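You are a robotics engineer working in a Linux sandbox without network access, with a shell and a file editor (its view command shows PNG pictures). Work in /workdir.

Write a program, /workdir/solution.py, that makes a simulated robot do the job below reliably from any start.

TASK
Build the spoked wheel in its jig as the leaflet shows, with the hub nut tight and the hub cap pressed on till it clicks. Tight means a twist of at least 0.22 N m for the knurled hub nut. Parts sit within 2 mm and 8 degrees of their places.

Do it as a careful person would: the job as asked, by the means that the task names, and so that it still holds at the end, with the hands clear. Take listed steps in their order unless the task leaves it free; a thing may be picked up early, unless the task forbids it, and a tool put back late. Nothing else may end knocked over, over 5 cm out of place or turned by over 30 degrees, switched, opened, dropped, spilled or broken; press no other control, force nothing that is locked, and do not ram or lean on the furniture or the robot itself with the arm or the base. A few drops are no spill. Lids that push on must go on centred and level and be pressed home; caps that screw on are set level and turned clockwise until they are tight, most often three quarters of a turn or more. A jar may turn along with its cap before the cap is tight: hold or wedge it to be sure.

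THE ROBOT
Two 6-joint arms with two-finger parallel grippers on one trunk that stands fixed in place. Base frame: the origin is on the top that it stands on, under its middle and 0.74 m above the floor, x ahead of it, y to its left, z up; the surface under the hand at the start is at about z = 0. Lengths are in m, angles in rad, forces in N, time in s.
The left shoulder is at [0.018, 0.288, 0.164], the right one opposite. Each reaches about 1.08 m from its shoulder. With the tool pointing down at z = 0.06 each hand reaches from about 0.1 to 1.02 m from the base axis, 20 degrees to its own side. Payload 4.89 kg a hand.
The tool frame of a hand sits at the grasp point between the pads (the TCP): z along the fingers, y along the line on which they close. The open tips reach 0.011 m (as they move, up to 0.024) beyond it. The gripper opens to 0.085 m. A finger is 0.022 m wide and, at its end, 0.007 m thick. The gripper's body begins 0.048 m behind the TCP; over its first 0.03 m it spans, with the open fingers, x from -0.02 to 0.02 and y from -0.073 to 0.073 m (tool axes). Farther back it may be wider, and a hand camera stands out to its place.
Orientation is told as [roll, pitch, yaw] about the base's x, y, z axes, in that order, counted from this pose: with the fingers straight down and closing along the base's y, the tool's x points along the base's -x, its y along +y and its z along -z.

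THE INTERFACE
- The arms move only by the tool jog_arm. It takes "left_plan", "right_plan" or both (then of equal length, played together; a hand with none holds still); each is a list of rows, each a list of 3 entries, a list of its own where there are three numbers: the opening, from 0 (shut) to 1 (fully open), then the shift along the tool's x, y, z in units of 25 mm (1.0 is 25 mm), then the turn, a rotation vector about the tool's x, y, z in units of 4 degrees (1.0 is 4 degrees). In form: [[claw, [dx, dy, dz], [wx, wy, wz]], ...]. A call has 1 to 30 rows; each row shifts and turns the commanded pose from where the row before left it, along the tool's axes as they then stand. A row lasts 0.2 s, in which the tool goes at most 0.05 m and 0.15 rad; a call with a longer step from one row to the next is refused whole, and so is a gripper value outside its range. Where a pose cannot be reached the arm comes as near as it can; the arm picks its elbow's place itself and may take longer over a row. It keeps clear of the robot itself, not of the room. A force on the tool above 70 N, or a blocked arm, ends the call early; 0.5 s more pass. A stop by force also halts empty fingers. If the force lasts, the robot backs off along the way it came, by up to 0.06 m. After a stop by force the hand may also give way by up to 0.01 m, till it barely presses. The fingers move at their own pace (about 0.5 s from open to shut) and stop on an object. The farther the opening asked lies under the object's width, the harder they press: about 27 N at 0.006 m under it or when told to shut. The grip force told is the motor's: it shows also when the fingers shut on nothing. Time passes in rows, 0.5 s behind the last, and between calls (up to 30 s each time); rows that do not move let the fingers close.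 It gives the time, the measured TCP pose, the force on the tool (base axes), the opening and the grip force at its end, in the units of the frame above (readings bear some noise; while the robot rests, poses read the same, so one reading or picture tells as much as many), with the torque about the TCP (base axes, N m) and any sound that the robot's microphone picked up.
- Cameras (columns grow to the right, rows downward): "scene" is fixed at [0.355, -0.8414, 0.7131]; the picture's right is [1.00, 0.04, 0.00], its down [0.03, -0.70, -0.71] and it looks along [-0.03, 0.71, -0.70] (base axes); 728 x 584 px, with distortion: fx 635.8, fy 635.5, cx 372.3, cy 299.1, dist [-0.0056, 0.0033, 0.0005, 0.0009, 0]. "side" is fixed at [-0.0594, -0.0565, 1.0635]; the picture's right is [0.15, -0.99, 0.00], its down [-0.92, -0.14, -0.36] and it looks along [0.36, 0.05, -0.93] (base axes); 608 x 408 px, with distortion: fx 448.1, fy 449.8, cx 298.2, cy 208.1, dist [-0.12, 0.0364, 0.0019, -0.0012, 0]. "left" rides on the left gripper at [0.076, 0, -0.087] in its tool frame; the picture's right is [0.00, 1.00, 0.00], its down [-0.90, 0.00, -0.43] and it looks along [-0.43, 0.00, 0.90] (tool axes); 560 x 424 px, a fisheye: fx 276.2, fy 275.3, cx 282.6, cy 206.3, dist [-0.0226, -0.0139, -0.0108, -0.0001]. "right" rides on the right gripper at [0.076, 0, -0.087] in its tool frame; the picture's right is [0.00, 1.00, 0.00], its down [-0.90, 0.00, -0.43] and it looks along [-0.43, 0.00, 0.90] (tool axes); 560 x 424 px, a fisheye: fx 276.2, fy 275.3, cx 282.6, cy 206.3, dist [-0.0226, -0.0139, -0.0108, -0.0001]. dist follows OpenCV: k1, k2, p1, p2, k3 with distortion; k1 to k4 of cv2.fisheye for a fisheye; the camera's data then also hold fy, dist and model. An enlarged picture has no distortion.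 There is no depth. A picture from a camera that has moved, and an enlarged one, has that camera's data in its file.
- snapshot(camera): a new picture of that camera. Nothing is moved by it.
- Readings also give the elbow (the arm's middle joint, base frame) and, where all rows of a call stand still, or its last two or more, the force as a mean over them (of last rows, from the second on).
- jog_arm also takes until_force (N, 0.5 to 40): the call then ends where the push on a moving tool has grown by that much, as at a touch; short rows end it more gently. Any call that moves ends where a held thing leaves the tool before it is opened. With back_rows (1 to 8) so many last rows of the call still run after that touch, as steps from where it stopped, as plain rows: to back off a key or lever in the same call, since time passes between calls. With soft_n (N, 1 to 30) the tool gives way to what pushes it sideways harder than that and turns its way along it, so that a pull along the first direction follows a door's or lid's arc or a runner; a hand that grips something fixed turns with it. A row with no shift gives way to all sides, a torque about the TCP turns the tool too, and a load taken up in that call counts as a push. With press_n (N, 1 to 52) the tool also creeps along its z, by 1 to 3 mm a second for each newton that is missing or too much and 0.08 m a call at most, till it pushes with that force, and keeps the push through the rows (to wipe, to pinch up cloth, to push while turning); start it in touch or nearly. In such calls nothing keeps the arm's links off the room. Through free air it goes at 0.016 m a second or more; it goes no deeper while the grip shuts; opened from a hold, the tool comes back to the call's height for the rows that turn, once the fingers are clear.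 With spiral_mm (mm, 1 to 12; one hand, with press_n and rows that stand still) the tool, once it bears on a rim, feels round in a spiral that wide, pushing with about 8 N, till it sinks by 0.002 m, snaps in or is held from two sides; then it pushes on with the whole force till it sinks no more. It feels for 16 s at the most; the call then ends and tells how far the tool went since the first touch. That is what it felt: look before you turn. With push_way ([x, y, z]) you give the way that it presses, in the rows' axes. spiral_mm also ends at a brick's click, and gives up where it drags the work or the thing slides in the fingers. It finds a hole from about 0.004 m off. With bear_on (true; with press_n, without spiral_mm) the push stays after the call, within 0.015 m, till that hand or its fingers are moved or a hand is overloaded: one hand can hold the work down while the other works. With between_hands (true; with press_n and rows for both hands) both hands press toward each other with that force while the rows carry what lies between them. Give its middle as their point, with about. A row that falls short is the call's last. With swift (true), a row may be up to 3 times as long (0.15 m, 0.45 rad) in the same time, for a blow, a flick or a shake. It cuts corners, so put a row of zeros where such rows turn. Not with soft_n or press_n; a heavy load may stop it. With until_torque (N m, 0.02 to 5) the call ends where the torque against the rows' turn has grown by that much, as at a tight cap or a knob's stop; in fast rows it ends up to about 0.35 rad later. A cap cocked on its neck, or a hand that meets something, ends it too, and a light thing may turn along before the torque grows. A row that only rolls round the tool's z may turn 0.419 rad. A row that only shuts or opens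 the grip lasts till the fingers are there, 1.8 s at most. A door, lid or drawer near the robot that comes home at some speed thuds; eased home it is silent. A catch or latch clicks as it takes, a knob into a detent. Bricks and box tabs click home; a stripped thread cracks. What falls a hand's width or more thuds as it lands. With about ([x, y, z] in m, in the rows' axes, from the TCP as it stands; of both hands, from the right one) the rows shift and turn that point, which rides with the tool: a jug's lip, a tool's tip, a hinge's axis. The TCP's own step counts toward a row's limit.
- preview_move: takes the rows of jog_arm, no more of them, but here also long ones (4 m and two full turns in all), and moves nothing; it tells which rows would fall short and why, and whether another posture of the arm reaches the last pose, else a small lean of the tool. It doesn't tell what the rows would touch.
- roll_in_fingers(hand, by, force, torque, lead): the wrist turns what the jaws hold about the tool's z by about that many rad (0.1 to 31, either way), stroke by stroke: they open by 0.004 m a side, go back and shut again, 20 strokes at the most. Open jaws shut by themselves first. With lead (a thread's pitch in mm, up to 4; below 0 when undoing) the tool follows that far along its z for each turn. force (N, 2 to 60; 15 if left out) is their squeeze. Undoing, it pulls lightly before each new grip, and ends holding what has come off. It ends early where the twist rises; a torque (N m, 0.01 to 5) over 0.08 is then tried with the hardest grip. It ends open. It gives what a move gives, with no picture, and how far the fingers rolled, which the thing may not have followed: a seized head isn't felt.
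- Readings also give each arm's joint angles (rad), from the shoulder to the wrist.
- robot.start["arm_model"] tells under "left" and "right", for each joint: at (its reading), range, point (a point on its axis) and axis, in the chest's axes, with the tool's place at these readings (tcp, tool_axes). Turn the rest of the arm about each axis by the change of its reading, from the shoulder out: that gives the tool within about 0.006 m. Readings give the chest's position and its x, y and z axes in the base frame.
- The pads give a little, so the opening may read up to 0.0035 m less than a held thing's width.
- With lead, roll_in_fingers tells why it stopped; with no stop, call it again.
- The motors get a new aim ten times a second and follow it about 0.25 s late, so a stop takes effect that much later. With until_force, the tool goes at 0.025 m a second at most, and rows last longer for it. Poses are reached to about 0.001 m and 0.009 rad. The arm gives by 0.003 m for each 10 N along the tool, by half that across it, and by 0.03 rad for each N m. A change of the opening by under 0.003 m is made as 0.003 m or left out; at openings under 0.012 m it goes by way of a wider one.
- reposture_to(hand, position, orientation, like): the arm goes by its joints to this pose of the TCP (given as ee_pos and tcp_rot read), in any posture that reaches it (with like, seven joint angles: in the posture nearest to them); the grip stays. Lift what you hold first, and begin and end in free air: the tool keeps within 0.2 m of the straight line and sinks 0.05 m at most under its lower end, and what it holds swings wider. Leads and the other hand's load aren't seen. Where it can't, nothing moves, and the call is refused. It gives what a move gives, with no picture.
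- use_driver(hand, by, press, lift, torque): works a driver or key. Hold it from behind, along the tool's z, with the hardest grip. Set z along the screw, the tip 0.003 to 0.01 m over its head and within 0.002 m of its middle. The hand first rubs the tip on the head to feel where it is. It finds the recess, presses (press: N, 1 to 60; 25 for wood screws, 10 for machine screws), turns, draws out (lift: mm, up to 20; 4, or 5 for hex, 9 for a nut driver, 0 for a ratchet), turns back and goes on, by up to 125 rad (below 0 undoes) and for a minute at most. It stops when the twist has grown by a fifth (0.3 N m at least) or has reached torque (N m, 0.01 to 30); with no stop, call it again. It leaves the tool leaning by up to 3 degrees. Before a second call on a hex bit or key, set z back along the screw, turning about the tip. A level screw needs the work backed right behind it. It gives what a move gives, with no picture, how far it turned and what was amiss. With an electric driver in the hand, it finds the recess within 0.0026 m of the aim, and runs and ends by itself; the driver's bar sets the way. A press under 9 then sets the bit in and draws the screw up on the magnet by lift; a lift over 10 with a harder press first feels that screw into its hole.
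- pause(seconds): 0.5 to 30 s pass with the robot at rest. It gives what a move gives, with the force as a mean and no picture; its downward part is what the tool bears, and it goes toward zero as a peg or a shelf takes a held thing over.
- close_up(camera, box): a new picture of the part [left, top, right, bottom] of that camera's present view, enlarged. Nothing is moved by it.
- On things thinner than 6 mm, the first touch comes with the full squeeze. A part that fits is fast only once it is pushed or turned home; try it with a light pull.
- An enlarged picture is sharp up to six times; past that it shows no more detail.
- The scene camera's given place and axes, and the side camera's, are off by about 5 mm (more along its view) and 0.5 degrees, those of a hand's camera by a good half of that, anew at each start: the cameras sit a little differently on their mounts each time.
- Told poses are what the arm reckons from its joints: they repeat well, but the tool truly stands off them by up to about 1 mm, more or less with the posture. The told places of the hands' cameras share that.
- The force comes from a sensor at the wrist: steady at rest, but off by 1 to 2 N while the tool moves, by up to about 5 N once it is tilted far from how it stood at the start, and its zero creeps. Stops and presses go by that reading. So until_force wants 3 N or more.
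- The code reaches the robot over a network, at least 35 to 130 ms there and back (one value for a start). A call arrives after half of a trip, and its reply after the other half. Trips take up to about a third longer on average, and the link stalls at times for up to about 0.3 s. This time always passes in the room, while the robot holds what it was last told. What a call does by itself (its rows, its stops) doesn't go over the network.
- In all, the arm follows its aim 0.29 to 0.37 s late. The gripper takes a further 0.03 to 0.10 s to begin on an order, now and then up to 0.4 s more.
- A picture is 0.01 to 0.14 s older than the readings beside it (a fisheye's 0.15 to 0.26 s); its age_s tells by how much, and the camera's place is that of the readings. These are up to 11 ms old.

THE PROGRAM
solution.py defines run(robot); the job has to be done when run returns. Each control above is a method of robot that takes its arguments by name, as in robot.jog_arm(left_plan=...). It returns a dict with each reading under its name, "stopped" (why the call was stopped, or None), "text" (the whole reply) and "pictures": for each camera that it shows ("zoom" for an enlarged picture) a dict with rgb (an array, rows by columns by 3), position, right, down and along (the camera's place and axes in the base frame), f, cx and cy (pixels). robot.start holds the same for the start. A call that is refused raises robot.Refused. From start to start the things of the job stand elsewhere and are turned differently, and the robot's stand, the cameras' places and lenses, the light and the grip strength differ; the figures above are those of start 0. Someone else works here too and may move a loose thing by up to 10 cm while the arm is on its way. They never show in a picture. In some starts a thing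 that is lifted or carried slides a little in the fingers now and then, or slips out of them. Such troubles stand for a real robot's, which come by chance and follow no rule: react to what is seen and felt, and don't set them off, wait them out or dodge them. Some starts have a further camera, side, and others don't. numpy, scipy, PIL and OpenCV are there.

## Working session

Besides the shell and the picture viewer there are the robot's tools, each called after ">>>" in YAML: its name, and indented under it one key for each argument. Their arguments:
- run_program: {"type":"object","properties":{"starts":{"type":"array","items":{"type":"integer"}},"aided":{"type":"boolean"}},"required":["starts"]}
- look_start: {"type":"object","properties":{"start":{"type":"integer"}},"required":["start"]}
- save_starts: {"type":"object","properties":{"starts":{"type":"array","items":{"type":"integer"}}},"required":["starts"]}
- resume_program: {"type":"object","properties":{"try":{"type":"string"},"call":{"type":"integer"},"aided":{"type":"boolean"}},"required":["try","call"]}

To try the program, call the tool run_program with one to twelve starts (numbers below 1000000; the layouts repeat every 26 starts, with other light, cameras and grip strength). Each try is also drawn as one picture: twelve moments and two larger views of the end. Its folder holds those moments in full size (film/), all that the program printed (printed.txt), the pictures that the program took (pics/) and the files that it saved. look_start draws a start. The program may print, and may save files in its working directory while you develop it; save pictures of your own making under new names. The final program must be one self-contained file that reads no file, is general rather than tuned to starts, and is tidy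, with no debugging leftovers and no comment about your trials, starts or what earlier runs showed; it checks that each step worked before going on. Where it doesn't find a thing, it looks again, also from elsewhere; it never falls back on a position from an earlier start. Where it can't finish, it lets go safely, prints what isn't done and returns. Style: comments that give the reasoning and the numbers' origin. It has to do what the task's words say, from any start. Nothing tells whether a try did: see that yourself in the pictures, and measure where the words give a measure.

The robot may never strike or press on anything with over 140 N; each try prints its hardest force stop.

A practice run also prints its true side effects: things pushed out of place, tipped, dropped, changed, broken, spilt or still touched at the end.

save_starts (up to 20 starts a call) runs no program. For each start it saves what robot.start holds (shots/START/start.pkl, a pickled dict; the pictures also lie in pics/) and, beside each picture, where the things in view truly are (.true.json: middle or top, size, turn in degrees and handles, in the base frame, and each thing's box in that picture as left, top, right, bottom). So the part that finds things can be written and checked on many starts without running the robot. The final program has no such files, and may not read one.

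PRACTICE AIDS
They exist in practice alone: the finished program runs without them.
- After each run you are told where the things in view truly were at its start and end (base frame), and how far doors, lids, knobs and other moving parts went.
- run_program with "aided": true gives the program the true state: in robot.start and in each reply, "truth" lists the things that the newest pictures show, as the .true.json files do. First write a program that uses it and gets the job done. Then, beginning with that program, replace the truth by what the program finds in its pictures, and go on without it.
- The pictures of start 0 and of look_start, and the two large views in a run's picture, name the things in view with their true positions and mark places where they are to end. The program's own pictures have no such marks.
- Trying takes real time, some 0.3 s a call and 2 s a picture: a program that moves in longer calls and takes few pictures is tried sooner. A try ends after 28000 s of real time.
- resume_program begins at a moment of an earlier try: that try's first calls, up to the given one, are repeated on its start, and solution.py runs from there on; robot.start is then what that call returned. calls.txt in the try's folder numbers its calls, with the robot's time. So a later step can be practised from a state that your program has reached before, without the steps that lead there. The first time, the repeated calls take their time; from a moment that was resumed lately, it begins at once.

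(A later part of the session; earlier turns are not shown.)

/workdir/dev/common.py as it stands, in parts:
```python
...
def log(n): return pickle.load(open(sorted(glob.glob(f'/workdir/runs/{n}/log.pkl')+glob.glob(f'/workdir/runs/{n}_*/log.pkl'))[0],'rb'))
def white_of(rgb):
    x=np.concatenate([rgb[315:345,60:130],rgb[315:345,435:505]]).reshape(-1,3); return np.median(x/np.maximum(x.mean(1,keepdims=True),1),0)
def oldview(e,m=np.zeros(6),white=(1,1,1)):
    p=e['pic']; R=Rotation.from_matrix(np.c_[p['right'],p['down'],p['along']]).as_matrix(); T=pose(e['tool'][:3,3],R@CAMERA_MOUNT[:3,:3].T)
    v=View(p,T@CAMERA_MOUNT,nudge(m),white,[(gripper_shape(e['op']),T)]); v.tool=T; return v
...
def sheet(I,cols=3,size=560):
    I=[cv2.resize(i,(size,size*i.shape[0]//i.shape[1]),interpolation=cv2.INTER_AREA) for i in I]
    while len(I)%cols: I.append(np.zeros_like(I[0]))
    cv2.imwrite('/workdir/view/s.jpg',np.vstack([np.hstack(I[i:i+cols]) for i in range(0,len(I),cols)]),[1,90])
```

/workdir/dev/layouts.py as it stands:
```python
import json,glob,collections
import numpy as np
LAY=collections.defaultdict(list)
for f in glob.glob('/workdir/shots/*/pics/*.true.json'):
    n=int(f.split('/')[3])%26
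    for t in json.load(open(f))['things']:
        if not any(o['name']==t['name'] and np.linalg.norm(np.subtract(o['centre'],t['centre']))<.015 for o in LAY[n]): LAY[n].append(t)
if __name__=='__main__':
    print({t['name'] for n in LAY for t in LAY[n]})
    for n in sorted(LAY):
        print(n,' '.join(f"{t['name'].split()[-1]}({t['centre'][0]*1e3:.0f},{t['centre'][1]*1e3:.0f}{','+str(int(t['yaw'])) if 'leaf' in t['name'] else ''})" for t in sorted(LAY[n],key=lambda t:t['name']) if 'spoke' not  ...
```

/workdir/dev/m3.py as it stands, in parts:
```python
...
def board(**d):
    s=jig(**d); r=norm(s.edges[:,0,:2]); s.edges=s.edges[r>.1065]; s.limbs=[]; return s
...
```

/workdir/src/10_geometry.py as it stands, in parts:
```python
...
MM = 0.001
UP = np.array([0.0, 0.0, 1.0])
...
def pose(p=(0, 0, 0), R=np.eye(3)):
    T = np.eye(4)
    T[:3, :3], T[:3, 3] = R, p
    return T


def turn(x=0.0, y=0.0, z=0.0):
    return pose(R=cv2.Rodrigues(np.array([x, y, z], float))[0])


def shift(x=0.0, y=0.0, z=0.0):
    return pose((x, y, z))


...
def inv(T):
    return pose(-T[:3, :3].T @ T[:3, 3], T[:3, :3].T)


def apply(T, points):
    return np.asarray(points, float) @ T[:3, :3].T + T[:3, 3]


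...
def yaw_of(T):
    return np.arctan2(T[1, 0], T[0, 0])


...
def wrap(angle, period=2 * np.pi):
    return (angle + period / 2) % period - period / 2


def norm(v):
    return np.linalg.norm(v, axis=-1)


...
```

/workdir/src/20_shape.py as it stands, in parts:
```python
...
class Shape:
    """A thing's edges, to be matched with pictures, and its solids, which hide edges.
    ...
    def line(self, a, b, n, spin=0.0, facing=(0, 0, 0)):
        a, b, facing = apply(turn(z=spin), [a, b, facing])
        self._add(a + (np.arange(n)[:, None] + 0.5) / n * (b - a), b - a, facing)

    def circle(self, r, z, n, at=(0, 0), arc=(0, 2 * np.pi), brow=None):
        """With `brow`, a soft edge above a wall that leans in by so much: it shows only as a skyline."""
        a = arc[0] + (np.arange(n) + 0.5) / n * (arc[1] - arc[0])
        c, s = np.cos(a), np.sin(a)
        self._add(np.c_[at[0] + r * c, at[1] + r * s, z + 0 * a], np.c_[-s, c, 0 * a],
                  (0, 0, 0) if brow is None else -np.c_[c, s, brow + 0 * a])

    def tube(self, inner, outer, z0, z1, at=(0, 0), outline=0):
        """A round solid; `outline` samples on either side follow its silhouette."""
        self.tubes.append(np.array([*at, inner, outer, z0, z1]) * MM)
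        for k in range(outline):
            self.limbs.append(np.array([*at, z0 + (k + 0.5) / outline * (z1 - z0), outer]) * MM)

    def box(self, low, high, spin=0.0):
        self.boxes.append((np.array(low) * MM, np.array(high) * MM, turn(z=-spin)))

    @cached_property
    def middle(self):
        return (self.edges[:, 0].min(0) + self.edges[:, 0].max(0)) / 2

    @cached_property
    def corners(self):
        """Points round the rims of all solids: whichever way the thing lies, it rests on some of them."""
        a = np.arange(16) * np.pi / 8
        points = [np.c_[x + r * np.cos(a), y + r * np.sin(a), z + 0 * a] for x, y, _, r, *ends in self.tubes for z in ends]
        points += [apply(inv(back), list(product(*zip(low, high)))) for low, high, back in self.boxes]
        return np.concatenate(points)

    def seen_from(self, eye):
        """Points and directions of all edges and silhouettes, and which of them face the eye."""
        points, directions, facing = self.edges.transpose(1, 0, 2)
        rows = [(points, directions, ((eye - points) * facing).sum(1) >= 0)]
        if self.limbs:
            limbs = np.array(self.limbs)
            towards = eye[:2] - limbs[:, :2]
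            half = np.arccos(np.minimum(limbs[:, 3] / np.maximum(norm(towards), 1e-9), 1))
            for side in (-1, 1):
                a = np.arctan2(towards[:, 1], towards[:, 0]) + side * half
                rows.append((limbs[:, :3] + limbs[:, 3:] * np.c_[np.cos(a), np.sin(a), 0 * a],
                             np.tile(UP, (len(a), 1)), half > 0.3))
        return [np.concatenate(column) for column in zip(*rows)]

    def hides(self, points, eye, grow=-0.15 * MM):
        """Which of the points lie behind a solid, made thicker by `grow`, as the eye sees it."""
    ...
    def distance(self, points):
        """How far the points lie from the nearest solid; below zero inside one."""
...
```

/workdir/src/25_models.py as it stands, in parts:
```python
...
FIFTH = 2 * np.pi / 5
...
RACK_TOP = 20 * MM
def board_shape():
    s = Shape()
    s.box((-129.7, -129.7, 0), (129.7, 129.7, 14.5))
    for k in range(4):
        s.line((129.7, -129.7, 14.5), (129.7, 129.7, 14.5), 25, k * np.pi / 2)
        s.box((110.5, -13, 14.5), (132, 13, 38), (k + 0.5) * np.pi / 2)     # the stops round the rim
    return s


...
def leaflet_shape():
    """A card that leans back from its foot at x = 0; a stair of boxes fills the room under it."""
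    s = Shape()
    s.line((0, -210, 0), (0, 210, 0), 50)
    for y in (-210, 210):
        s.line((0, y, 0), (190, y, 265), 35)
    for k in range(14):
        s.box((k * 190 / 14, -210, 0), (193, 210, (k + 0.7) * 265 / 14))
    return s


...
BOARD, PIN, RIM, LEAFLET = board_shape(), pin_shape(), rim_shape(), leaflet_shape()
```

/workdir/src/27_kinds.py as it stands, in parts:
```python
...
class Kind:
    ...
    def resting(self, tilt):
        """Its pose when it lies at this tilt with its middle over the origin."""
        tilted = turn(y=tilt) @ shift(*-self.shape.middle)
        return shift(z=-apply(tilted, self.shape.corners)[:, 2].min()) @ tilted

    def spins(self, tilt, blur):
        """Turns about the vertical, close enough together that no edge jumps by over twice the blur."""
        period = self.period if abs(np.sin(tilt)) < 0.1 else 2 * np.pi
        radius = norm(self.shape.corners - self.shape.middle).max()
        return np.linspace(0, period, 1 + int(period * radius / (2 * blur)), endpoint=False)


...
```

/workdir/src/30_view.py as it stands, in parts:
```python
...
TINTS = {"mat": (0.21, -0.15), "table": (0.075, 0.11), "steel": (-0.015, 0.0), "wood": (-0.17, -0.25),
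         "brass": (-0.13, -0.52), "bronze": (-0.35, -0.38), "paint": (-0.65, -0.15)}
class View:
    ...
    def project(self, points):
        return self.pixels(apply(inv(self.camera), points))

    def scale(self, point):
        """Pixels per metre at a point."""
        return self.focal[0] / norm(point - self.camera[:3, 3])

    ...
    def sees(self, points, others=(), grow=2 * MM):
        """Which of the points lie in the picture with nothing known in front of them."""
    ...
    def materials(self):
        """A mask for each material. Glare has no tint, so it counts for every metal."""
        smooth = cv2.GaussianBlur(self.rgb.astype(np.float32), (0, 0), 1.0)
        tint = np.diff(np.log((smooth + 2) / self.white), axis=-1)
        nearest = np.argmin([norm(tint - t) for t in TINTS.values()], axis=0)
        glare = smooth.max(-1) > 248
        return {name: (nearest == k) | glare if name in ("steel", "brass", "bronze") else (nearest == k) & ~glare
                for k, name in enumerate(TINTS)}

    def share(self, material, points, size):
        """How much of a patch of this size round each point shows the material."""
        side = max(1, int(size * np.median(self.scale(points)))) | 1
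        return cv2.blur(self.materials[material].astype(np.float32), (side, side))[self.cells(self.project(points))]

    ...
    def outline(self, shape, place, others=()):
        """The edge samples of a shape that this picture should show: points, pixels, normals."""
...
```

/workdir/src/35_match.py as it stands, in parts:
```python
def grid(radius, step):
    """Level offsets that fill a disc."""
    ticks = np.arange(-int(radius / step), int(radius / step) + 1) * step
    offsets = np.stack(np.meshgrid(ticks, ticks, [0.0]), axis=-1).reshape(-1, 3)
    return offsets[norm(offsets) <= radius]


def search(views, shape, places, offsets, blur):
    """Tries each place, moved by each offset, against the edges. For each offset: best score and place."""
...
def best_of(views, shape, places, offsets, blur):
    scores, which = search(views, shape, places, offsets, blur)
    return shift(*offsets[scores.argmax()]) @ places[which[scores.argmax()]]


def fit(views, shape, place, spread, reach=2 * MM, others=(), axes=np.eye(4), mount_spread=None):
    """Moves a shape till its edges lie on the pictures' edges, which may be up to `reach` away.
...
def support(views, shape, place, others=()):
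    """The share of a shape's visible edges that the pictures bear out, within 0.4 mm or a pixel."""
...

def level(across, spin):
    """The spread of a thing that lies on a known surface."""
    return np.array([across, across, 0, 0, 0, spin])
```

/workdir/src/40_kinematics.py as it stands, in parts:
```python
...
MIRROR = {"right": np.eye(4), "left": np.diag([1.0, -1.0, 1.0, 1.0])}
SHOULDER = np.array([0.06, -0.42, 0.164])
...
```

View /workdir/view/s.jpg

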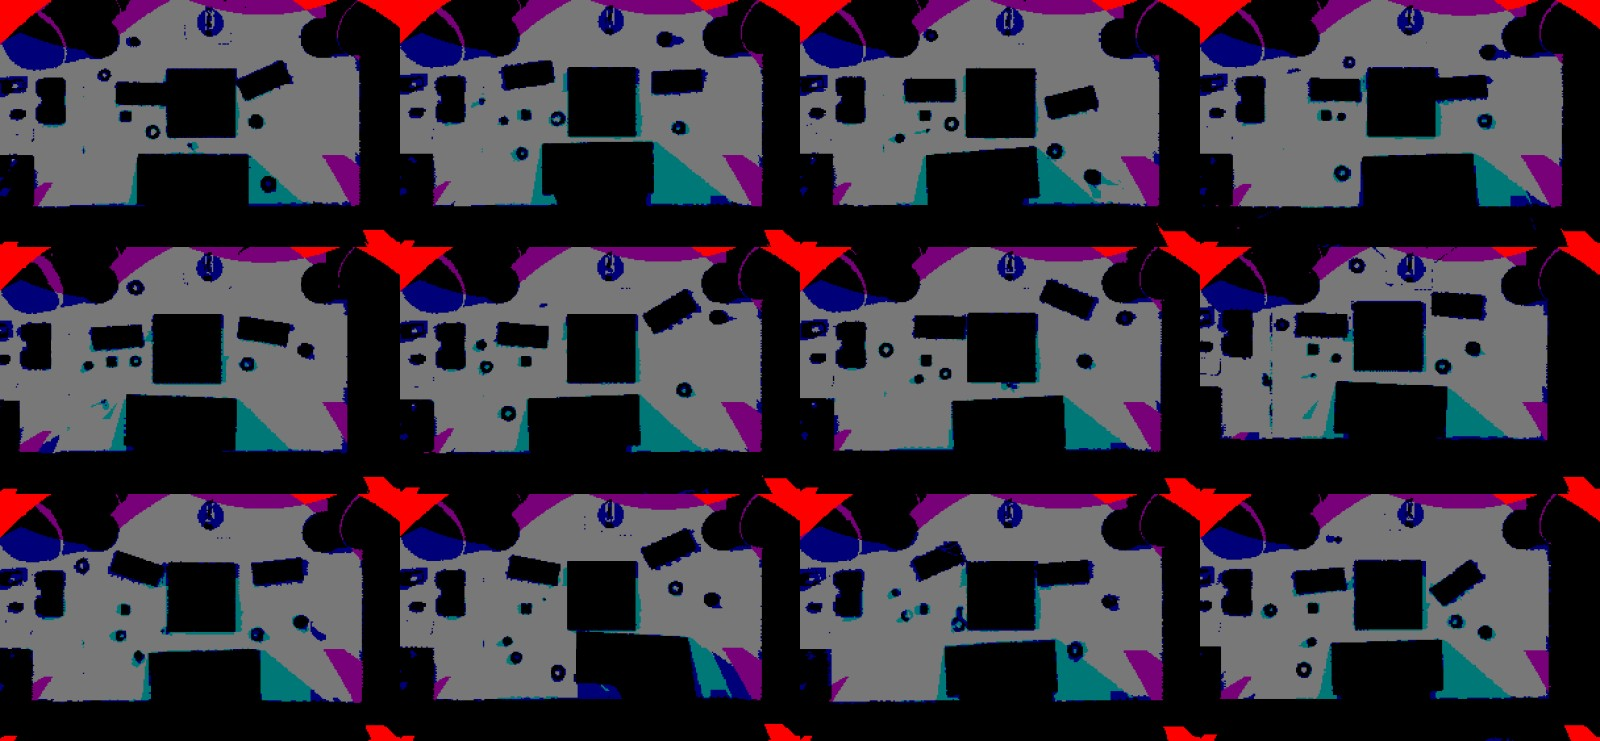

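```bash
cd /workdir && python3 - <<'E'
s=open('src/25_models.py').read()
s=s.replace('''    s.line((0, -210, 0), (0, 210, 0), 50)
    for y in (-210, 210):
        s.line((0, y, 0), (190, y, 265), 35)
''','')
s=s.replace('''        s.line((129.7, -129.7, 14.5), (129.7, 129.7, 14.5), 25, k * np.pi / 2)
''','')
open('src/25_models.py','w').write(s)
s=open('src/30_view.py').read()
s=s.replace('''        return {name: (nearest == k) | glare if name in ("steel", "brass", "bronze") else (nearest == k) & ~glare
                for k, name in enumerate(TINTS)}
''','''        masks = {name: (nearest == k) | glare if name in ("steel", "brass", "bronze") else (nearest == k) & ~glare
                 for k, name in enumerate(TINTS)}
        # The walls can have the table's tint, but they are about twice as bright as the mat.
        light = smooth.mean(-1) / np.median(np.r_[smooth.mean(-1)[masks["mat"]], 80])
        masks["bare"] = (masks["mat"] | masks["table"]) & (0.3 < light) & (light < 1.6)
        return masks
''')
open('src/30_view.py','w').write(s)
s=open('src/40_kinematics.py').read()
s+='''def shoulder_shape(upper_arm):
    """The right arm's foot and shoulder, turned with its first joint, and its upper arm if that stands upright."""
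    s = Shape()
    s.tube(0, 76, 0, 30)
    s.tube(0, 62, 30, 235)
    for half_x, half_z in ((60, 25), (45, 45), (25, 60)):
        s.box((-half_x, 0, 164 - half_z), (half_x, 208, 164 + half_z))
    if upper_arm:
        s.tube(0, 55, 164, 650, at=(0, 138))
    return s


def mast_shape():
    s = Shape()
    s.tube(0, 48, 0, 95)
    s.box((-80, -28, 85), (80, 28, 115))
    s.tube(0, 30, 95, 1000)
    return s


def shoulder_at(side, base):
    return MIRROR[side] @ shift(*SHOULDER[:2]) @ turn(z=base)


# Parked, an arm stands folded over its own foot with the upper arm behind it, off the work.
PARKED = np.array([1.48, 0, 0.35, 0.35, np.pi / 2, 0])
OWN_SHOULDER, PARKED_ARM, MAST = shoulder_shape(False), shoulder_shape(True), mast_shape()


'''
open('src/40_kinematics.py','w').write(s)
s=open('src/35_match.py').read()
s+='''def turned_about(point, *rotation):
    return shift(*point) @ turn(*rotation) @ shift(*-point)


def locate(views, kind, guess, radius, spin, others=()):
    """Finds a lying part within `radius` and a turn of `spin` of the guess: its place and its support."""
    size = norm(kind.shape.corners - kind.shape.middle).max()
    if abs(guess[2, 2]) > 0.99:
        spin = min(spin, kind.period / 2)
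    finest = max(0.7 * MM, 1 / views[0].scale(guess[:3, 3]))
    while True:         # each round searches, four times finer, round the best of the round before
        blur = max(radius / 6, finest)
        middle, n = apply(guess, kind.shape.middle), int(np.ceil(spin * size / blur / 1.5))
        places = [turned_about(middle, 0, 0, a) @ guess for a in np.linspace(-spin, spin, 2 * n + 1)]
        guess = best_of(views, kind.shape, places, grid(radius, blur), blur)
        radius, spin = 1.5 * blur, min(spin, 2 * blur / size)
        if blur == finest:
            break
    place = fit(views, kind.shape, guess, level(2 * blur, spin), 1.5 * blur, others)
    return place, support(views, kind.shape, place, others)


'''
open('src/35_match.py','w').write(s)
E
cat > src/50_bench.py <<'E'
# --------------------------------------------------------------------------
# What stands on the bench
# --------------------------------------------------------------------------

class Trouble(Exception):
    """A step did not work out; the message says how."""


CELL = 5 * MM
MAP = np.stack(np.meshgrid(np.arange(-0.08, 0.9, CELL), np.arange(-0.85, 0.75, CELL), [0.0], indexing="ij"),
               axis=-1)[:, :, 0]
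CLUTTER_TOP = 28 * MM       # the racks and the peg board stay under this


def disc(radius):
    return cv2.getStructuringElement(cv2.MORPH_ELLIPSE, (2 * int(radius / CELL) + 1,) * 2)


def distance_map(taken):
    return cv2.distanceTransform(np.uint8(~taken), cv2.DIST_L2, 5) * CELL


def read_map(values, points):
    index = np.clip((points[:, :2] - MAP[0, 0, :2]) / CELL + 0.5, 0, np.array(values.shape) - 1).astype(int)
    return values[index[:, 0], index[:, 1]]


def footprint(shape, place, margin):
    return shape.distance(apply(inv(place), MAP.reshape(-1, 3) + 2 * MM * UP)).reshape(MAP.shape[:2]) < margin


def match_footprint(bare, shape):
    """Where on the map a shape stands: no bare table just inside its outline, and much just outside."""
    ticks = np.arange(-62, 63) * CELL
    patch = np.stack(np.meshgrid(ticks, ticks, [2 * MM], indexing="ij"), axis=-1).reshape(-1, 3)
    matches = []
    for yaw in np.radians(np.arange(-45, 45)):
        inside = np.uint8(shape.distance(apply(turn(z=-yaw), patch)) < 0).reshape(len(ticks), -1)
        outer, inner = cv2.dilate(inside, disc(0.015)) - inside, inside - cv2.erode(inside, disc(0.015))
        score = cv2.filter2D(np.float32(bare), -1, outer / outer.sum() - 2.0 * inner / inner.sum(),
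                             borderType=cv2.BORDER_CONSTANT)
        matches.append((score.max(), shift(*MAP.reshape(-1, 3)[score.argmax()]) @ turn(z=yaw)))
    return max(matches, key=lambda match: match[0])[1]


class Bench:
    """The places of the jig, the leaflet, the parts and everything else, from wide pictures."""

    def __init__(self, views):
        cells = MAP.reshape(-1, 3)
        self.bare = np.any([view.sees(cells) & view.materials["bare"][view.cells(view.project(cells))]
                            for view in views], axis=0).reshape(MAP.shape[:2])
        self.board, self.leaflet = match_footprint(self.bare, BOARD), match_footprint(self.bare, LEAFLET)
        near = self.best_views(views, self.board[:3, 3])
        spins = [self.board @ turn(z=a) for a in np.linspace(-FIFTH / 2, FIFTH / 2, 48)]
        rim = best_of(near, RIM, spins[:1], grid(15 * MM, 2 * MM), 2 * MM)
        rim = fit(near, RIM, rim, level(3 * MM, 0), 4 * MM)
        self.rim = max((pose(rim[:3, 3], spin[:3, :3]) for spin in spins), key=lambda place: support(near, RIM, place))
        self.pin = shift(*self.rim[:3, 3])
        if support(near, RIM, self.rim) < 0.3:
            raise Trouble("the jig with the rim is nowhere to be seen")
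        self.parts = []
        self.map_clutter()

    def fixtures(self):
        return [(BOARD, self.board), (RIM, self.rim), (LEAFLET, self.leaflet), (MAST, np.eye(4))]

    def things(self, but=None):
        return self.fixtures() + [(part.kind.shape, part.place) for part in self.parts if part is not but]

    def map_clutter(self):
        """Whatever covers the table and has no model: tall where it is wide, like a wall, else low."""
        for part in self.parts:
            if part.foot < 2 * MM:
                self.bare |= footprint(part.kind.shape, part.place, 12 * MM)
        unknown = ~self.bare & ~footprint(BOARD, self.board, 12 * MM) & ~footprint(LEAFLET, self.leaflet, 12 * MM)
        unknown &= (MAP[..., 0] > 0.06) & ((MAP[..., 0] > 0.15) | (np.abs(MAP[..., 1]) < 0.33))    # the robot's feet
        self.to_low, self.to_tall = (distance_map(cv2.morphologyEx(np.uint8(unknown), cv2.MORPH_OPEN, disc(r)) > 0)
                                     for r in (CELL, 0.065))

    def best_views(self, views, point):
        """The two views that show a point from nearest."""
        clear = [view for view in views if view.sees(point + grid(0.03, 0.03), [(LEAFLET, self.leaflet)]).all()]
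        return sorted(clear or views, key=lambda view: -view.scale(point))[:2]

    def suspects(self, views, kind, points):
        """Those of the points that have the kind's colour in the views, the nearest views counting most."""
        total = weight = 1e-9
        for view in views:
            trust = view.sees(points) * view.scale(points) ** 6
            total, weight = total + trust * view.share(kind.material, points, kind.width), weight + trust
        return points[(total > 0.3 * weight) & (weight > 1)]

    def spot(self, views, kind, points, tilt):
        """Likely places of a part that lies at this tilt over one of the points: (support, place), the best first."""
        rest = kind.resting(tilt)
        height = apply(rest, kind.shape.middle)
        points = self.suspects(views, kind, points + height) - height
        tiles, guesses = np.floor(points / 0.06), []
        for tile in np.unique(tiles, axis=0):     # within a tile the part shows much the same outline
            some = points[(tiles == tile).all(1)]
            centre = some.mean(0)
            near = self.best_views(views, centre + height)
            places = [shift(*centre) @ turn(z=spin) @ rest for spin in kind.spins(tilt, 2.5 * MM)]
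            scores, which = search(near, kind.shape, places, some - centre, 2.5 * MM)
            guesses += [(s, p, shift(*p - centre) @ places[k], near) for s, p, k in zip(scores, some, which)]
        tried, found = [], []
        for _, point, guess, near in sorted(guesses, key=lambda g: -g[0]):
            if len(tried) < 2 * kind.count + 3 and all(norm(point - other) > 0.02 for other in tried):
                tried.append(point)
                ends = [guess, turned_about(point, 0, 0, np.pi) @ guess] if kind is SPOKE else [guess]
                found.append(max((locate(near, kind, end, 7 * MM, 0.15)[::-1] for end in ends), key=lambda f: f[0]))
        return sorted(found, key=lambda f: -f[0])


E
cat > dev/t4.py <<'E'
exec(open('dev/common.py').read())
exec(open('dev/layouts.py').read().split("if __name__")[0])
I=[]
for n in map(int,sys.argv[1:]):
    L=log(f'019_start{n}'); W=[e for e in L if e['tag']=='wide']; V=[oldview(e,white=white_of(e['pic']['rgb'])) for e in W]
    t=time.time(); B=Bench(V); print(n,'rim',B.rim[:2,3],np.degrees(yaw_of(B.rim)).round(1),round(support(B.best_views(V,B.rim[:3,3]),RIM,B.rim),2),'board',B.board[:2,3],np.degrees(yaw_of(B.board)).round(),'leaf',apply(B.leaflet,[.0965,0,0])[:2],np.degrees(yaw_of(B.leaflet)).round(),round(time.time()-t,1))
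    pts=MAP[(B.to_tall>0)&~footprint(BOARD,B.board,0)&~footprint(LEAFLET,B.leaflet,0)&(MAP[...,1]>-.64)]
    for k in KINDS:
        for tilt in k.tilts[:1] if k is not BUSH else k.tilts:
            t=time.time(); F=B.spot(V,k,pts+(RACK_TOP*UP if k is SPOKE else 0),np.radians(tilt)); T=[x for x in LAY[n] if x['name'].endswith(k.name)]
            def err(P):
                m=apply(P,k.shape.middle); x=min(T,key=lambda x:norm(m[:2]-x['centre'][:2])); d=norm(m[:2]-x['centre'][:2])*1e3
                return (f'{d:.0f}'+('R' if k is SPOKE and abs(wrap(yaw_of(P)-np.radians(x['yaw'])))>.2 else '')) if d<15 else 'X'
            print('  ',k.name,tilt,' '.join(f'{s:.2f}/{err(P)}' for s,P in F[:k.count+3]),f'{time.time()-t:.1f}s')
E
python3 dev/t4.py 0 13 23
```

```text
0 rim [ 0.31  -0.037] 0.8 0.42 board [ 0.31  -0.035] 0.0 leaf [ 0.601 -0.067] -1.0 3.8
   hub 0 0.61/5 0.35/X 0.28/X 0.23/X 8.6s
   ring 0 0.55/X 0.52/2 0.38/X 0.28/X 5.3s
   cover 0 0.69/5 0.57/X 0.57/X 0.27/X 1.2s
   nut 0 0.78/5 0.33/X 0.22/X 0.17/X 0.4s
   cap 0 0.70/X 0.43/5 0.29/12 0.20/X 0.4s
   bush 0 0.47/5 0.25/X 0.24/X 0.22/X 0.4s
   bush 83 0.40/X 0.38/X 0.35/X 0.33/X 1.1s
   bush 180 0.27/X 0.26/X 0.25/X 0.22/X 0.4s
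   spoke 0 0.69/X 0.67/X 0.66/X 0.60/4 0.60/X 0.58/X 0.57/3 0.56/4 0.56/4 0.55/X 0.55/5 0.54/5 0.52/5 15.2s
13 rim [ 0.299 -0.035] 0.3 0.5 board [ 0.3   -0.035] -2.0 leaf [ 0.591 -0.01 ] 3.0 3.7
   hub 0 0.61/6 0.32/X 0.21/X 0.19/X 7.7s
   ring 0 0.54/X 0.49/6 0.44/X 0.24/X 4.0s
   cover 0 0.76/7 0.62/X 0.59/X 0.25/X 0.9s
   nut 0 0.82/7 0.42/X 0.18/X 0.18/X 0.4s
   cap 0 0.65/X 0.41/9 0.36/8 0.36/X 0.4s
   bush 0 0.67/7 0.22/X 0.20/X 0.20/X 0.4s
   bush 83 0.47/X 0.46/X 0.43/X 0.38/X 1.6s
   bush 180 0.38/10 0.28/X 0.22/X 0.20/X 0.4s
   spoke 0 0.90/7 0.88/6 0.88/8 0.88/6 0.86/6 0.85/6 0.85/7 0.83/7 0.81/6 0.80/6 0.58/X 0.50/X 0.48/X 11.9s
23 rim [ 0.304 -0.036] 0.8 0.4 board [ 0.305 -0.04 ] 0.0 leaf [ 0.586 -0.04 ] 3.0 2.9
   hub 0 0.54/5 0.38/X 0.37/X 0.18/X 6.6s
   ring 0 0.50/3 0.46/X 0.45/X 0.19/X 4.6s
   cover 0 0.80/4 0.58/X 0.33/X 0.32/X 1.2s
   nut 0 0.71/6 0.30/X 0.23/X 0.22/X 0.4s
   cap 0 0.55/X 0.47/7 0.29/X 0.26/X 0.4s
   bush 0 0.23/X 0.21/X 0.20/X 0.19/X 0.4s
   bush 83 0.42/X 0.37/5 0.34/X 0.29/X 1.1s
   bush 180 0.32/X 0.27/X 0.26/X 0.25/X 0.4s
   spoke 0 0.85/4 0.76/3 0.68/3 0.58/X 0.56/3 0.53/6 0.52/5 0.52/X 0.51/5 0.51/4 0.48/X 0.48/4 0.48/X 15.3s
```

```bash
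cd /workdir && python3 - <<'E'
s=open('src/20_shape.py').read()
s=s.replace('''    def seen_from(self, eye):''','''    @cached_property
    def core(self):
        """Points well inside the solids: from any side, a picture shows the thing's colour there."""
        a = np.arange(12) * np.pi / 6
        points = [np.c_[x + (r0 + r1) / 2 * np.cos(a), y + (r0 + r1) / 2 * np.sin(a), (z0 + z1) / 2 + 0 * a]
                  for x, y, r0, r1, z0, z1 in self.tubes]
        shares = 0.5 + np.c_[0.4 * np.cos(a), 0.3 * np.sin(a), 0 * a]
        return np.concatenate(points + [apply(inv(back), low + shares * (high - low)) for low, high, back in self.boxes])

    def seen_from(self, eye):''')
open('src/20_shape.py','w').write(s)
s=open('src/35_match.py').read()
s=s.replace('''def level(across, spin):''','''def merit(views, kind, place, others=()):
    """How well the pictures show a part at this place, by its edges and its colour: 0 to 1."""
    core = apply(place, kind.shape.core)
    tinted = np.concatenate([view.materials[kind.material][view.cells(view.project(core))][view.sees(core, others, 0)]
                             for view in views])
    return support(views, kind.shape, place, others) * min(1.0, tinted.sum() / max(0.75 * len(tinted), 1))


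def level(across, spin):''').replace("return place, support(views, kind.shape, place, others)","return place, merit(views, kind, place, others)").replace("its place and its support","its place and its merit")
open('src/35_match.py','w').write(s)
s=open('src/50_bench.py').read()
s=s.replace('''    def best_views(self, views, point):
        """The two views that show a point from nearest."""''','''    def best_views(self, views, point, count=1):
        """The views that show a point from nearest."""''').replace("[:2]\n\n    def suspects","[:count]\n\n    def suspects")
open('src/50_bench.py','w').write(s)
E
python3 dev/t4.py 0 13 23 1 4 8 > /tmp/a.txt & python3 dev/t4.py 10 11 14 17 21 24 > /tmp/b.txt; wait; cat /tmp/a.txt /tmp/b.txt | grep -v 'bush 180' | sed 's/ [0-9.]*s$//' | awk '/^[0-9]|spoke/{print "\n"$0; next}{printf "%s %s:%s %s %s |", $1,$2,$3,$4,$5}' | grep .
```

```text
0 rim [ 0.309 -0.024] -5.4 0.31 board [ 0.31  -0.035] 0.0 leaf [ 0.601 -0.067] -1.0 4.8
hub 0:0.76/5 0.28/X 0.09/X |ring 0:0.68/X 0.61/2 0.42/X |cover 0:0.69/5 0.66/X 0.65/X |nut 0:1.00/5 0.16/X 0.11/X |cap 0:0.43/3 0.25/X 0.24/12 |bush 0:0.80/5 0.29/X 0.21/X |bush 83:0.37/X 0.35/X 0.29/X |
   spoke 0 0.93/4 0.93/4 0.93/5 0.92/4 0.92/6 0.92/5 0.92/5 0.91/3 0.91/6 0.89/5 0.57/X 0.52/X 0.50/X
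13 rim [ 0.299 -0.034] 0.3 0.54 board [ 0.3   -0.035] -2.0 leaf [ 0.591 -0.01 ] 3.0 4.2
hub 0:0.76/6 0.30/X 0.16/X |ring 0:0.64/X 0.57/6 0.45/X |cover 0:0.80/7 0.68/X 0.66/X |nut 0:0.99/6 0.28/X 0.18/X |cap 0:0.46/9 0.36/X 0.29/X |bush 0:0.74/7 0.29/X 0.27/X |bush 83:0.46/X 0.37/X 0.34/X |
   spoke 0 0.95/6 0.94/6 0.94/8 0.93/7 0.93/6 0.93/7 0.93/6 0.93/6 0.92/9 0.91/6 0.55/X 0.51/X 0.49/X
23 rim [ 0.303 -0.042] 0.8 0.5 board [ 0.305 -0.04 ] 0.0 leaf [ 0.586 -0.04 ] 3.0 4.0
hub 0:0.71/6 0.47/X 0.39/X |ring 0:0.64/3 0.55/X 0.50/X |cover 0:0.86/X 0.76/4 0.35/X |nut 0:0.95/6 0.30/X 0.21/X |cap 0:0.42/5 0.36/X 0.28/X |bush 0:0.29/X 0.24/X 0.21/X |bush 83:0.38/6 0.37/X 0.31/X |
   spoke 0 0.97/4 0.96/5 0.95/5 0.95/3 0.94/4 0.94/5 0.94/5 0.94/4 0.94/3 0.94/3 0.56/X 0.54/X 0.52/X
1 rim [ 0.303 -0.037] 0.8 0.59 board [ 0.305 -0.035] 0.0 leaf [ 0.556 -0.053] 1.0 4.4
hub 0:0.81/2 0.62/X 0.18/X |ring 0:0.82/2 0.69/X 0.49/X |cover 0:0.97/X 0.70/2 0.67/X |nut 0:1.00/2 0.20/X 0.13/X |cap 0:0.39/12 0.36/1 0.29/X |bush 0:0.94/1 0.29/X 0.25/X |bush 83:0.35/X 0.35/X 0.30/X |
   spoke 0 0.95/1 0.94/2 0.94/3 0.94/3 0.93/2 0.93/2 0.93/2 0.93/2 0.93/3 0.92/1 0.64/X 0.52/X 0.51/X
4 rim [ 0.309 -0.037] 0.3 0.4 board [ 0.31 -0.04] -2.0 leaf [ 0.586 -0.108] 4.0 4.0
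hub 0:0.54/7 0.49/X 0.29/X |ring 0:0.70/6 0.36/X 0.20/X |cover 0:0.93/X 0.65/5 0.37/X |nut 0:0.80/5 0.18/X 0.16/X |cap 0:0.47/5 0.35/X 0.32/X |bush 0:0.97/5 0.32/X 0.26/X |bush 83:0.38/X 0.38/X 0.32/X |
   spoke 0 0.93/6 0.93/5 0.93/6 0.93/6 0.92/7 0.92/7 0.92/6 0.91/6 0.91/7 0.88/7 0.53/12 0.50/X 0.47/X
8 rim [ 0.303 -0.038] 0.8 0.61 board [ 0.305 -0.035] 0.0 leaf [0.606 0.028] 2.0 3.8
hub 0:0.72/2 0.56/X 0.38/X |ring 0:0.80/3 0.59/X 0.55/X |cover 0:0.92/X 0.78/2 0.53/X |nut 0:0.88/3 0.34/X 0.13/X |cap 0:0.53/4 0.42/X 0.34/X |bush 0:1.00/3 0.28/X 0.26/X |bush 83:0.36/X 0.31/X 0.27/X |
   spoke 0 0.95/3 0.94/3 0.94/2 0.94/1 0.93/1 0.93/2 0.93/3 0.92/2 0.92/2 0.91/2 0.52/X 0.48/X 0.46/X
10 rim [ 0.3   -0.091] -2.3 0.42 board [ 0.3  -0.09] 0.0 leaf [ 0.586 -0.115] -3.0 4.1
hub 0:0.67/6 0.55/X 0.15/X |ring 0:0.80/6 0.52/X 0.45/X |cover 0:0.97/X 0.70/6 0.48/X |nut 0:1.00/6 0.34/X 0.20/X |cap 0:0.58/7 0.31/X 0.29/X |bush 0:0.93/6 0.28/X 0.23/X |bush 83:0.28/X 0.26/X 0.21/X |
   spoke 0 0.93/5 0.93/5 0.93/6 0.93/6 0.93/6 0.93/6 0.93/6 0.92/6 0.92/5 0.91/6 0.62/X 0.45/X 0.45/X
11 rim [ 0.301 -0.036] 0.8 0.57 board [ 0.3  -0.04] 0.0 leaf [ 0.581 -0.102] 2.0 4.3
hub 0:0.64/5 0.51/X 0.29/X |ring 0:0.71/4 0.50/X 0.20/X |cover 0:0.95/X 0.77/4 0.29/X |nut 0:0.85/4 0.14/X 0.13/X |cap 0:0.46/6 0.43/X 0.41/X |bush 0:0.86/4 0.26/X 0.26/X |bush 83:0.30/X 0.28/X 0.22/X |
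   spoke 0 0.95/5 0.94/5 0.93/4 0.93/5 0.93/4 0.93/4 0.93/5 0.92/5 0.92/4 0.92/5 0.54/X 0.49/X 0.42/X
14 rim [ 0.252 -0.086] -2.3 0.35 board [ 0.255 -0.085] 0.0 leaf [ 0.536 -0.078] -2.0 4.1
hub 0:0.67/1 0.54/X 0.37/X |ring 0:0.77/1 0.56/X 0.42/X |cover 0:0.97/X 0.79/2 0.49/X |nut 0:0.94/1 0.38/X 0.15/X |cap 0:0.51/3 0.30/X 0.28/X |bush 0:1.00/1 0.27/X 0.05/X |bush 83:0.46/X 0.21/10 0.05/X |
   spoke 0 0.94/1 0.94/1 0.93/1 0.93/1 0.93/1 0.92/1 0.92/0 0.92/1 0.92/0 0.92/1 0.49/X 0.48/X 0.47/X
17 rim [ 0.306 -0.038] 0.8 0.56 board [ 0.31  -0.035] 0.0 leaf [ 0.611 -0.027] 2.0 4.3
hub 0:0.68/3 0.53/X 0.34/X |ring 0:0.78/4 0.56/X 0.50/X |cover 0:0.98/X 0.79/4 0.51/X |nut 0:1.00/3 0.27/X 0.09/12 |cap 0:0.44/2 0.34/11 0.29/X |bush 0:0.88/3 0.26/X 0.25/X |bush 83:0.45/X 0.34/X 0.34/X |
   spoke 0 0.95/4 0.95/4 0.95/5 0.95/4 0.95/2 0.94/2 0.94/3 0.93/2 0.92/4 0.91/1 0.58/X 0.53/X 0.53/X
21 rim [ 0.303 -0.037] 0.8 0.62 board [ 0.3   -0.035] 0.0 leaf [0.551 0.075] -3.0 4.0
hub 0:0.74/3 0.46/X 0.14/X |ring 0:0.66/3 0.54/X 0.21/X |cover 0:0.82/3 0.81/X 0.31/X |nut 0:0.85/3 0.32/X 0.16/X |cap 0:0.37/5 0.28/X 0.24/X |bush 0:0.81/3 0.30/X 0.25/X |bush 83:0.45/X 0.34/X 0.30/X |
   spoke 0 0.96/3 0.95/3 0.95/3 0.95/4 0.95/3 0.95/3 0.95/3 0.95/4 0.94/4 0.92/3 0.53/X 0.52/X 0.52/X
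24 rim [ 0.299 -0.085] -0.8 0.49 board [ 0.3   -0.085] 0.0 leaf [ 0.576 -0.092] 2.0 4.2
hub 0:0.61/X 0.60/6 0.33/X |ring 0:0.77/6 0.54/X 0.50/X |cover 0:0.99/X 0.76/6 0.60/X |nut 0:0.82/5 0.22/X 0.08/X |cap 0:0.40/X 0.35/4 0.32/X |bush 0:0.87/6 0.28/X 0.27/X |bush 83:0.40/X 0.39/X 0.36/X |
   spoke 0 0.95/6 0.95/6 0.94/6 0.94/6 0.94/5 0.93/6 0.93/6 0.92/6 0.92/6 0.92/7 0.51/X 0.49/X 0.46/X
```

```bash
cd /workdir && cat > dev/t5.py <<'E'
exec(open('dev/common.py').read())
exec(open('dev/layouts.py').read().split("if __name__")[0])
I=[]
def crop(v,k,P,text):
    c=v.project(apply(P,k.shape.middle)); M=np.float32([[6,0,140-6*c[0]],[0,6,140-6*c[1]]])
    a=cv2.warpAffine(v.rgb[:,:,::-1],M,(280,280),flags=cv2.INTER_CUBIC); m=cv2.warpAffine(np.uint8(v.materials[k.material]),M,(280,280),flags=cv2.INTER_NEAREST)
    cv2.drawContours(a,cv2.findContours(m,cv2.RETR_LIST,1)[0],-1,(255,255,0),1)
    for p in v.outline(k.shape,P)[1][::2]: cv2.circle(a,tuple(((p-c)*6+140).round().astype(int).tolist()),1,(255,0,255),-1)
    cv2.putText(a,text,(3,18),0,.6,(0,255,255),2); return a
for n,k,tilt,m in ((23,BUSH,83,3),(13,BUSH,83,2),(17,BUSH,83,1),(24,CAP,0,3),(1,CAP,0,3),(11,CAP,0,3),(21,CAP,0,3)):
    L=log(f'019_start{n}'); W=[e for e in L if e['tag']=='wide']; V=[oldview(e,white=white_of(e['pic']['rgb'])) for e in W]
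    B=Bench(V); pts=MAP[(B.to_tall>0)&~footprint(BOARD,B.board,0)&~footprint(LEAFLET,B.leaflet,0)&(MAP[...,1]>-.64)]
    for s,P in B.spot(V,k,pts,np.radians(tilt))[:m]:
        v=B.best_views(V,P[:3,3])[0]; I.append(crop(v,k,P,f'{n} {s:.2f} {support([v],k.shape,P):.2f} {P[:2,3].round(2)}'))
sheet(I,6,280)
E
python3 dev/t5.py
```

```text
(no output)
```

View /workdir/view/s.jpg

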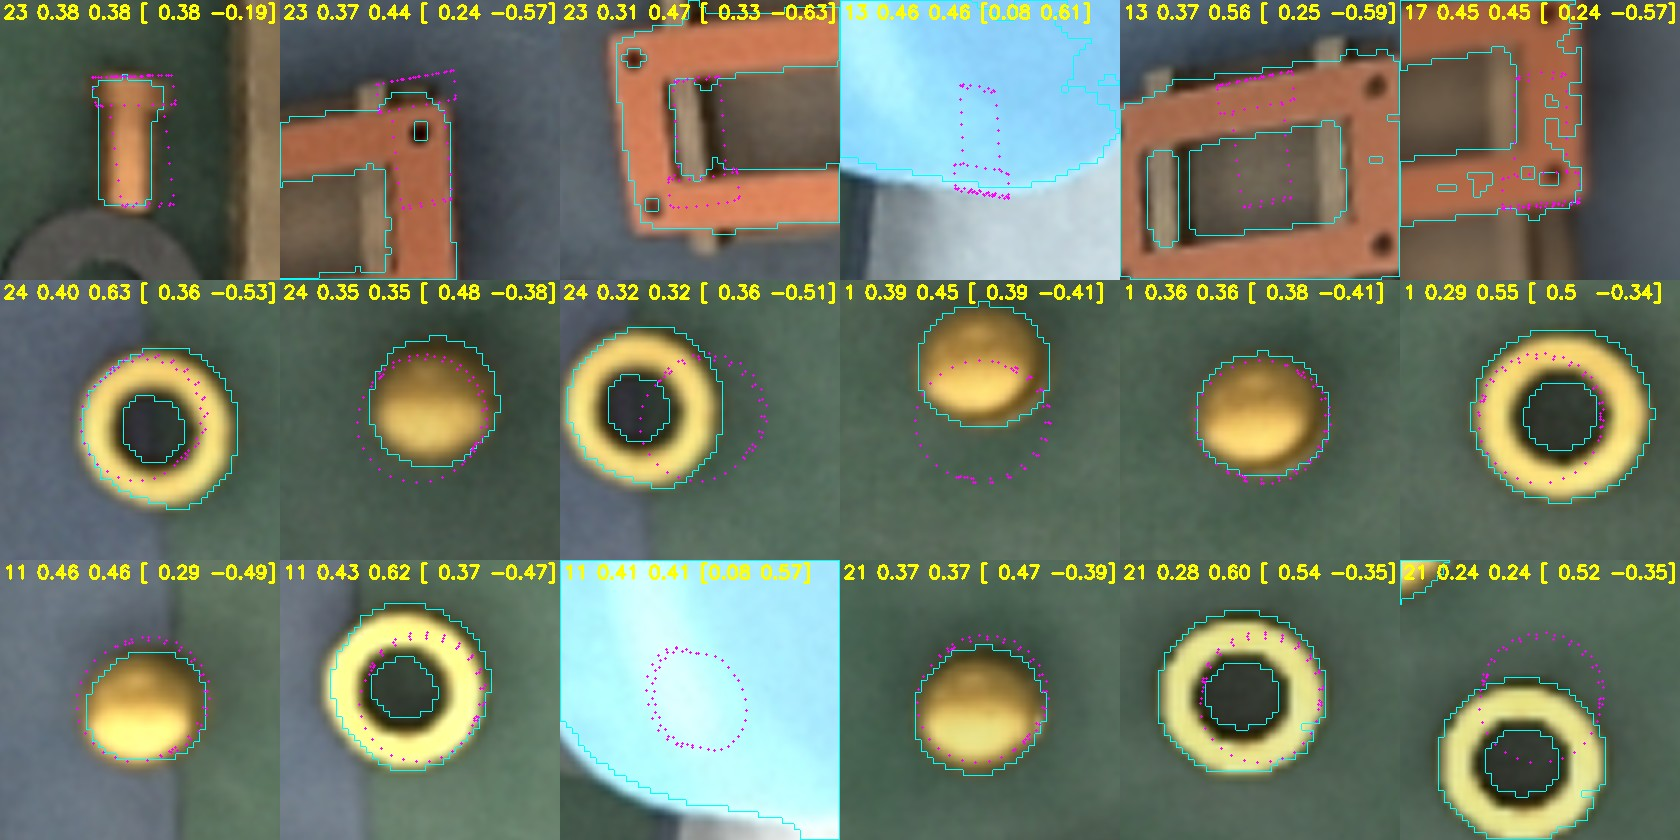

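```bash
cd /workdir && python3 - <<'E'
import re
s=open('src/20_shape.py').read()
a=s.index('    @cached_property\n    def core'); b=s.index('    def seen_from')
s=s[:a]+'''    @cached_property
    def radius(self):
        return norm(self.corners - self.middle).max()

'''+s[b:]
open('src/20_shape.py','w').write(s)
s=open('src/27_kinds.py').read()
s=s.replace("        radius = norm(self.shape.corners - self.shape.middle).max()\n","").replace("period * radius /","period * self.shape.radius /")
open('src/27_kinds.py','w').write(s)
s=open('src/35_match.py').read()
a=s.index('def merit'); b=s.index('def level')
s=s[:a]+'''def tint_match(view, kind, place, others=()):
    """1 where the kind's colour fills the part's silhouette and stops there, down to 0."""
    eye, size = apply(inv(place), view.camera[:3, 3]), kind.shape.radius + 10 * MM
    across = np.linalg.svd([kind.shape.middle - eye])[2][::-1]
    beyond = 2 * (kind.shape.middle + grid(size, size / 18) @ across) - eye      # the ends of rays past the part
    inside, skin, around = (kind.shape.hides(beyond, eye, grow * MM) for grow in (-1, 3, 8))
    beyond = apply(place, beyond)
    tinted = view.materials[kind.material][view.cells(view.project(beyond))]
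    fill, spill = tinted[inside & view.sees(beyond)], tinted[around & ~skin & view.sees(beyond, others)]
    return min(1.0, fill.sum() / (0.75 * len(fill) + 1)) * (1 - spill.sum() / (len(spill) + 20))


def merit(views, kind, place, others=()):
    """How well the pictures show a part at this place, by its edges and its colour: 0 to 1."""
    return support(views, kind.shape, place, others) * np.mean([tint_match(v, kind, place, others) for v in views]) ** 2


'''+s[b:]
s=s.replace("    size = norm(kind.shape.corners - kind.shape.middle).max()\n","    size = kind.shape.radius\n")
open('src/35_match.py','w').write(s)
E
python3 dev/t4.py 0 13 23 1 4 8 > /tmp/a.txt & python3 dev/t4.py 10 11 14 17 21 24 > /tmp/b.txt; wait; cat /tmp/a.txt /tmp/b.txt | grep -v 'bush 180' | sed 's/ [0-9.]*s$//' | awk '/^[0-9]/{printf "\n%s ",$1; next}/spoke/{printf "spoke %s %s %s",$3,$12,$13; next}{printf "%s %s %s|", $1,$3,$4}' | sed 's/0\././g'
```

```text
0 hub .76/5 .25/X|ring .61/2 .50/X|cover .69/5 .65/X|nut 1.00/5 .09/X|cap .42/3 .14/X|bush .80/5 .14/X|bush .12/X .11/X|spoke .92/5 .82/3 .22/X
13 hub .76/6 .24/X|ring .57/6 .48/X|cover .79/7 .68/X|nut .98/6 .08/X|cap .46/9 .18/X|bush .74/7 .14/X|bush .13/X .11/X|spoke .93/6 .74/8 .19/X
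23 hub .71/6 .47/X|ring .64/3 .55/X|cover .86/X .76/4|nut .95/6 .11/X|cap .37/5 .11/X|bush .13/X .12/X|bush .33/6 .24/X|spoke .96/5 .53/5 .17/X
1 hub .81/2 .62/X|ring .82/2 .51/X|cover .97/X .70/2|nut .95/2 .10/X|cap .36/1 .17/X|bush .94/1 .15/X|bush .22/X .12/X|spoke .93/2 .65/2 .24/X
4 hub .54/7 .49/X|ring .70/6 .36/X|cover .93/X .65/5|nut .80/5 .09/X|cap .47/5 .32/X|bush .97/5 .18/X|bush .14/X .12/X|spoke .92/6 .61/7 .43/12
8 hub .72/2 .56/X|ring .80/3 .55/X|cover .92/X .78/2|nut .86/3 .12/X|cap .53/4 .25/X|bush 1.00/3 .14/X|bush .12/X .10/X|spoke .92/1 .35/3 .26/X
10 hub .67/6 .55/X|ring .80/6 .45/X|cover .97/X .70/6|nut 1.00/6 .14/X|cap .58/7 .20/X|bush .93/6 .12/X|bush .16/X .09/X|spoke .92/6 .69/5 .23/X
11 hub .64/5 .51/X|ring .71/4 .50/X|cover .95/X .77/4|nut .82/4 .04/X|cap .46/6 .32/X|bush .86/4 .13/X|bush .12/4 .10/X|spoke .93/5 .74/4 .23/X
14 hub .67/1 .54/X|ring .77/1 .42/X|cover .97/X .79/2|nut .93/1 .16/X|cap .51/3 .21/X|bush 1.00/1 .02/X|bush .15/10 .03/X|spoke .94/1 .81/1 .19/X
17 hub .68/3 .53/X|ring .77/4 .50/X|cover .98/X .79/4|nut .94/3 .11/X|cap .44/2 .12/X|bush .88/3 .14/X|bush .27/X .18/2|spoke .94/2 .40/5 .23/X
21 hub .74/3 .46/X|ring .66/3 .54/X|cover .82/3 .81/X|nut .85/3 .12/X|cap .36/5 .23/X|bush .81/3 .15/X|bush .19/X .16/X|spoke .95/3 .76/3 .29/X
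24 hub .61/X .60/6|ring .77/6 .50/X|cover .99/X .76/6|nut .80/5 .09/X|cap .31/X .31/4|bush .87/6 .13/X|bush .21/X .14/X|spoke .94/6 .47/6 .17/X
```

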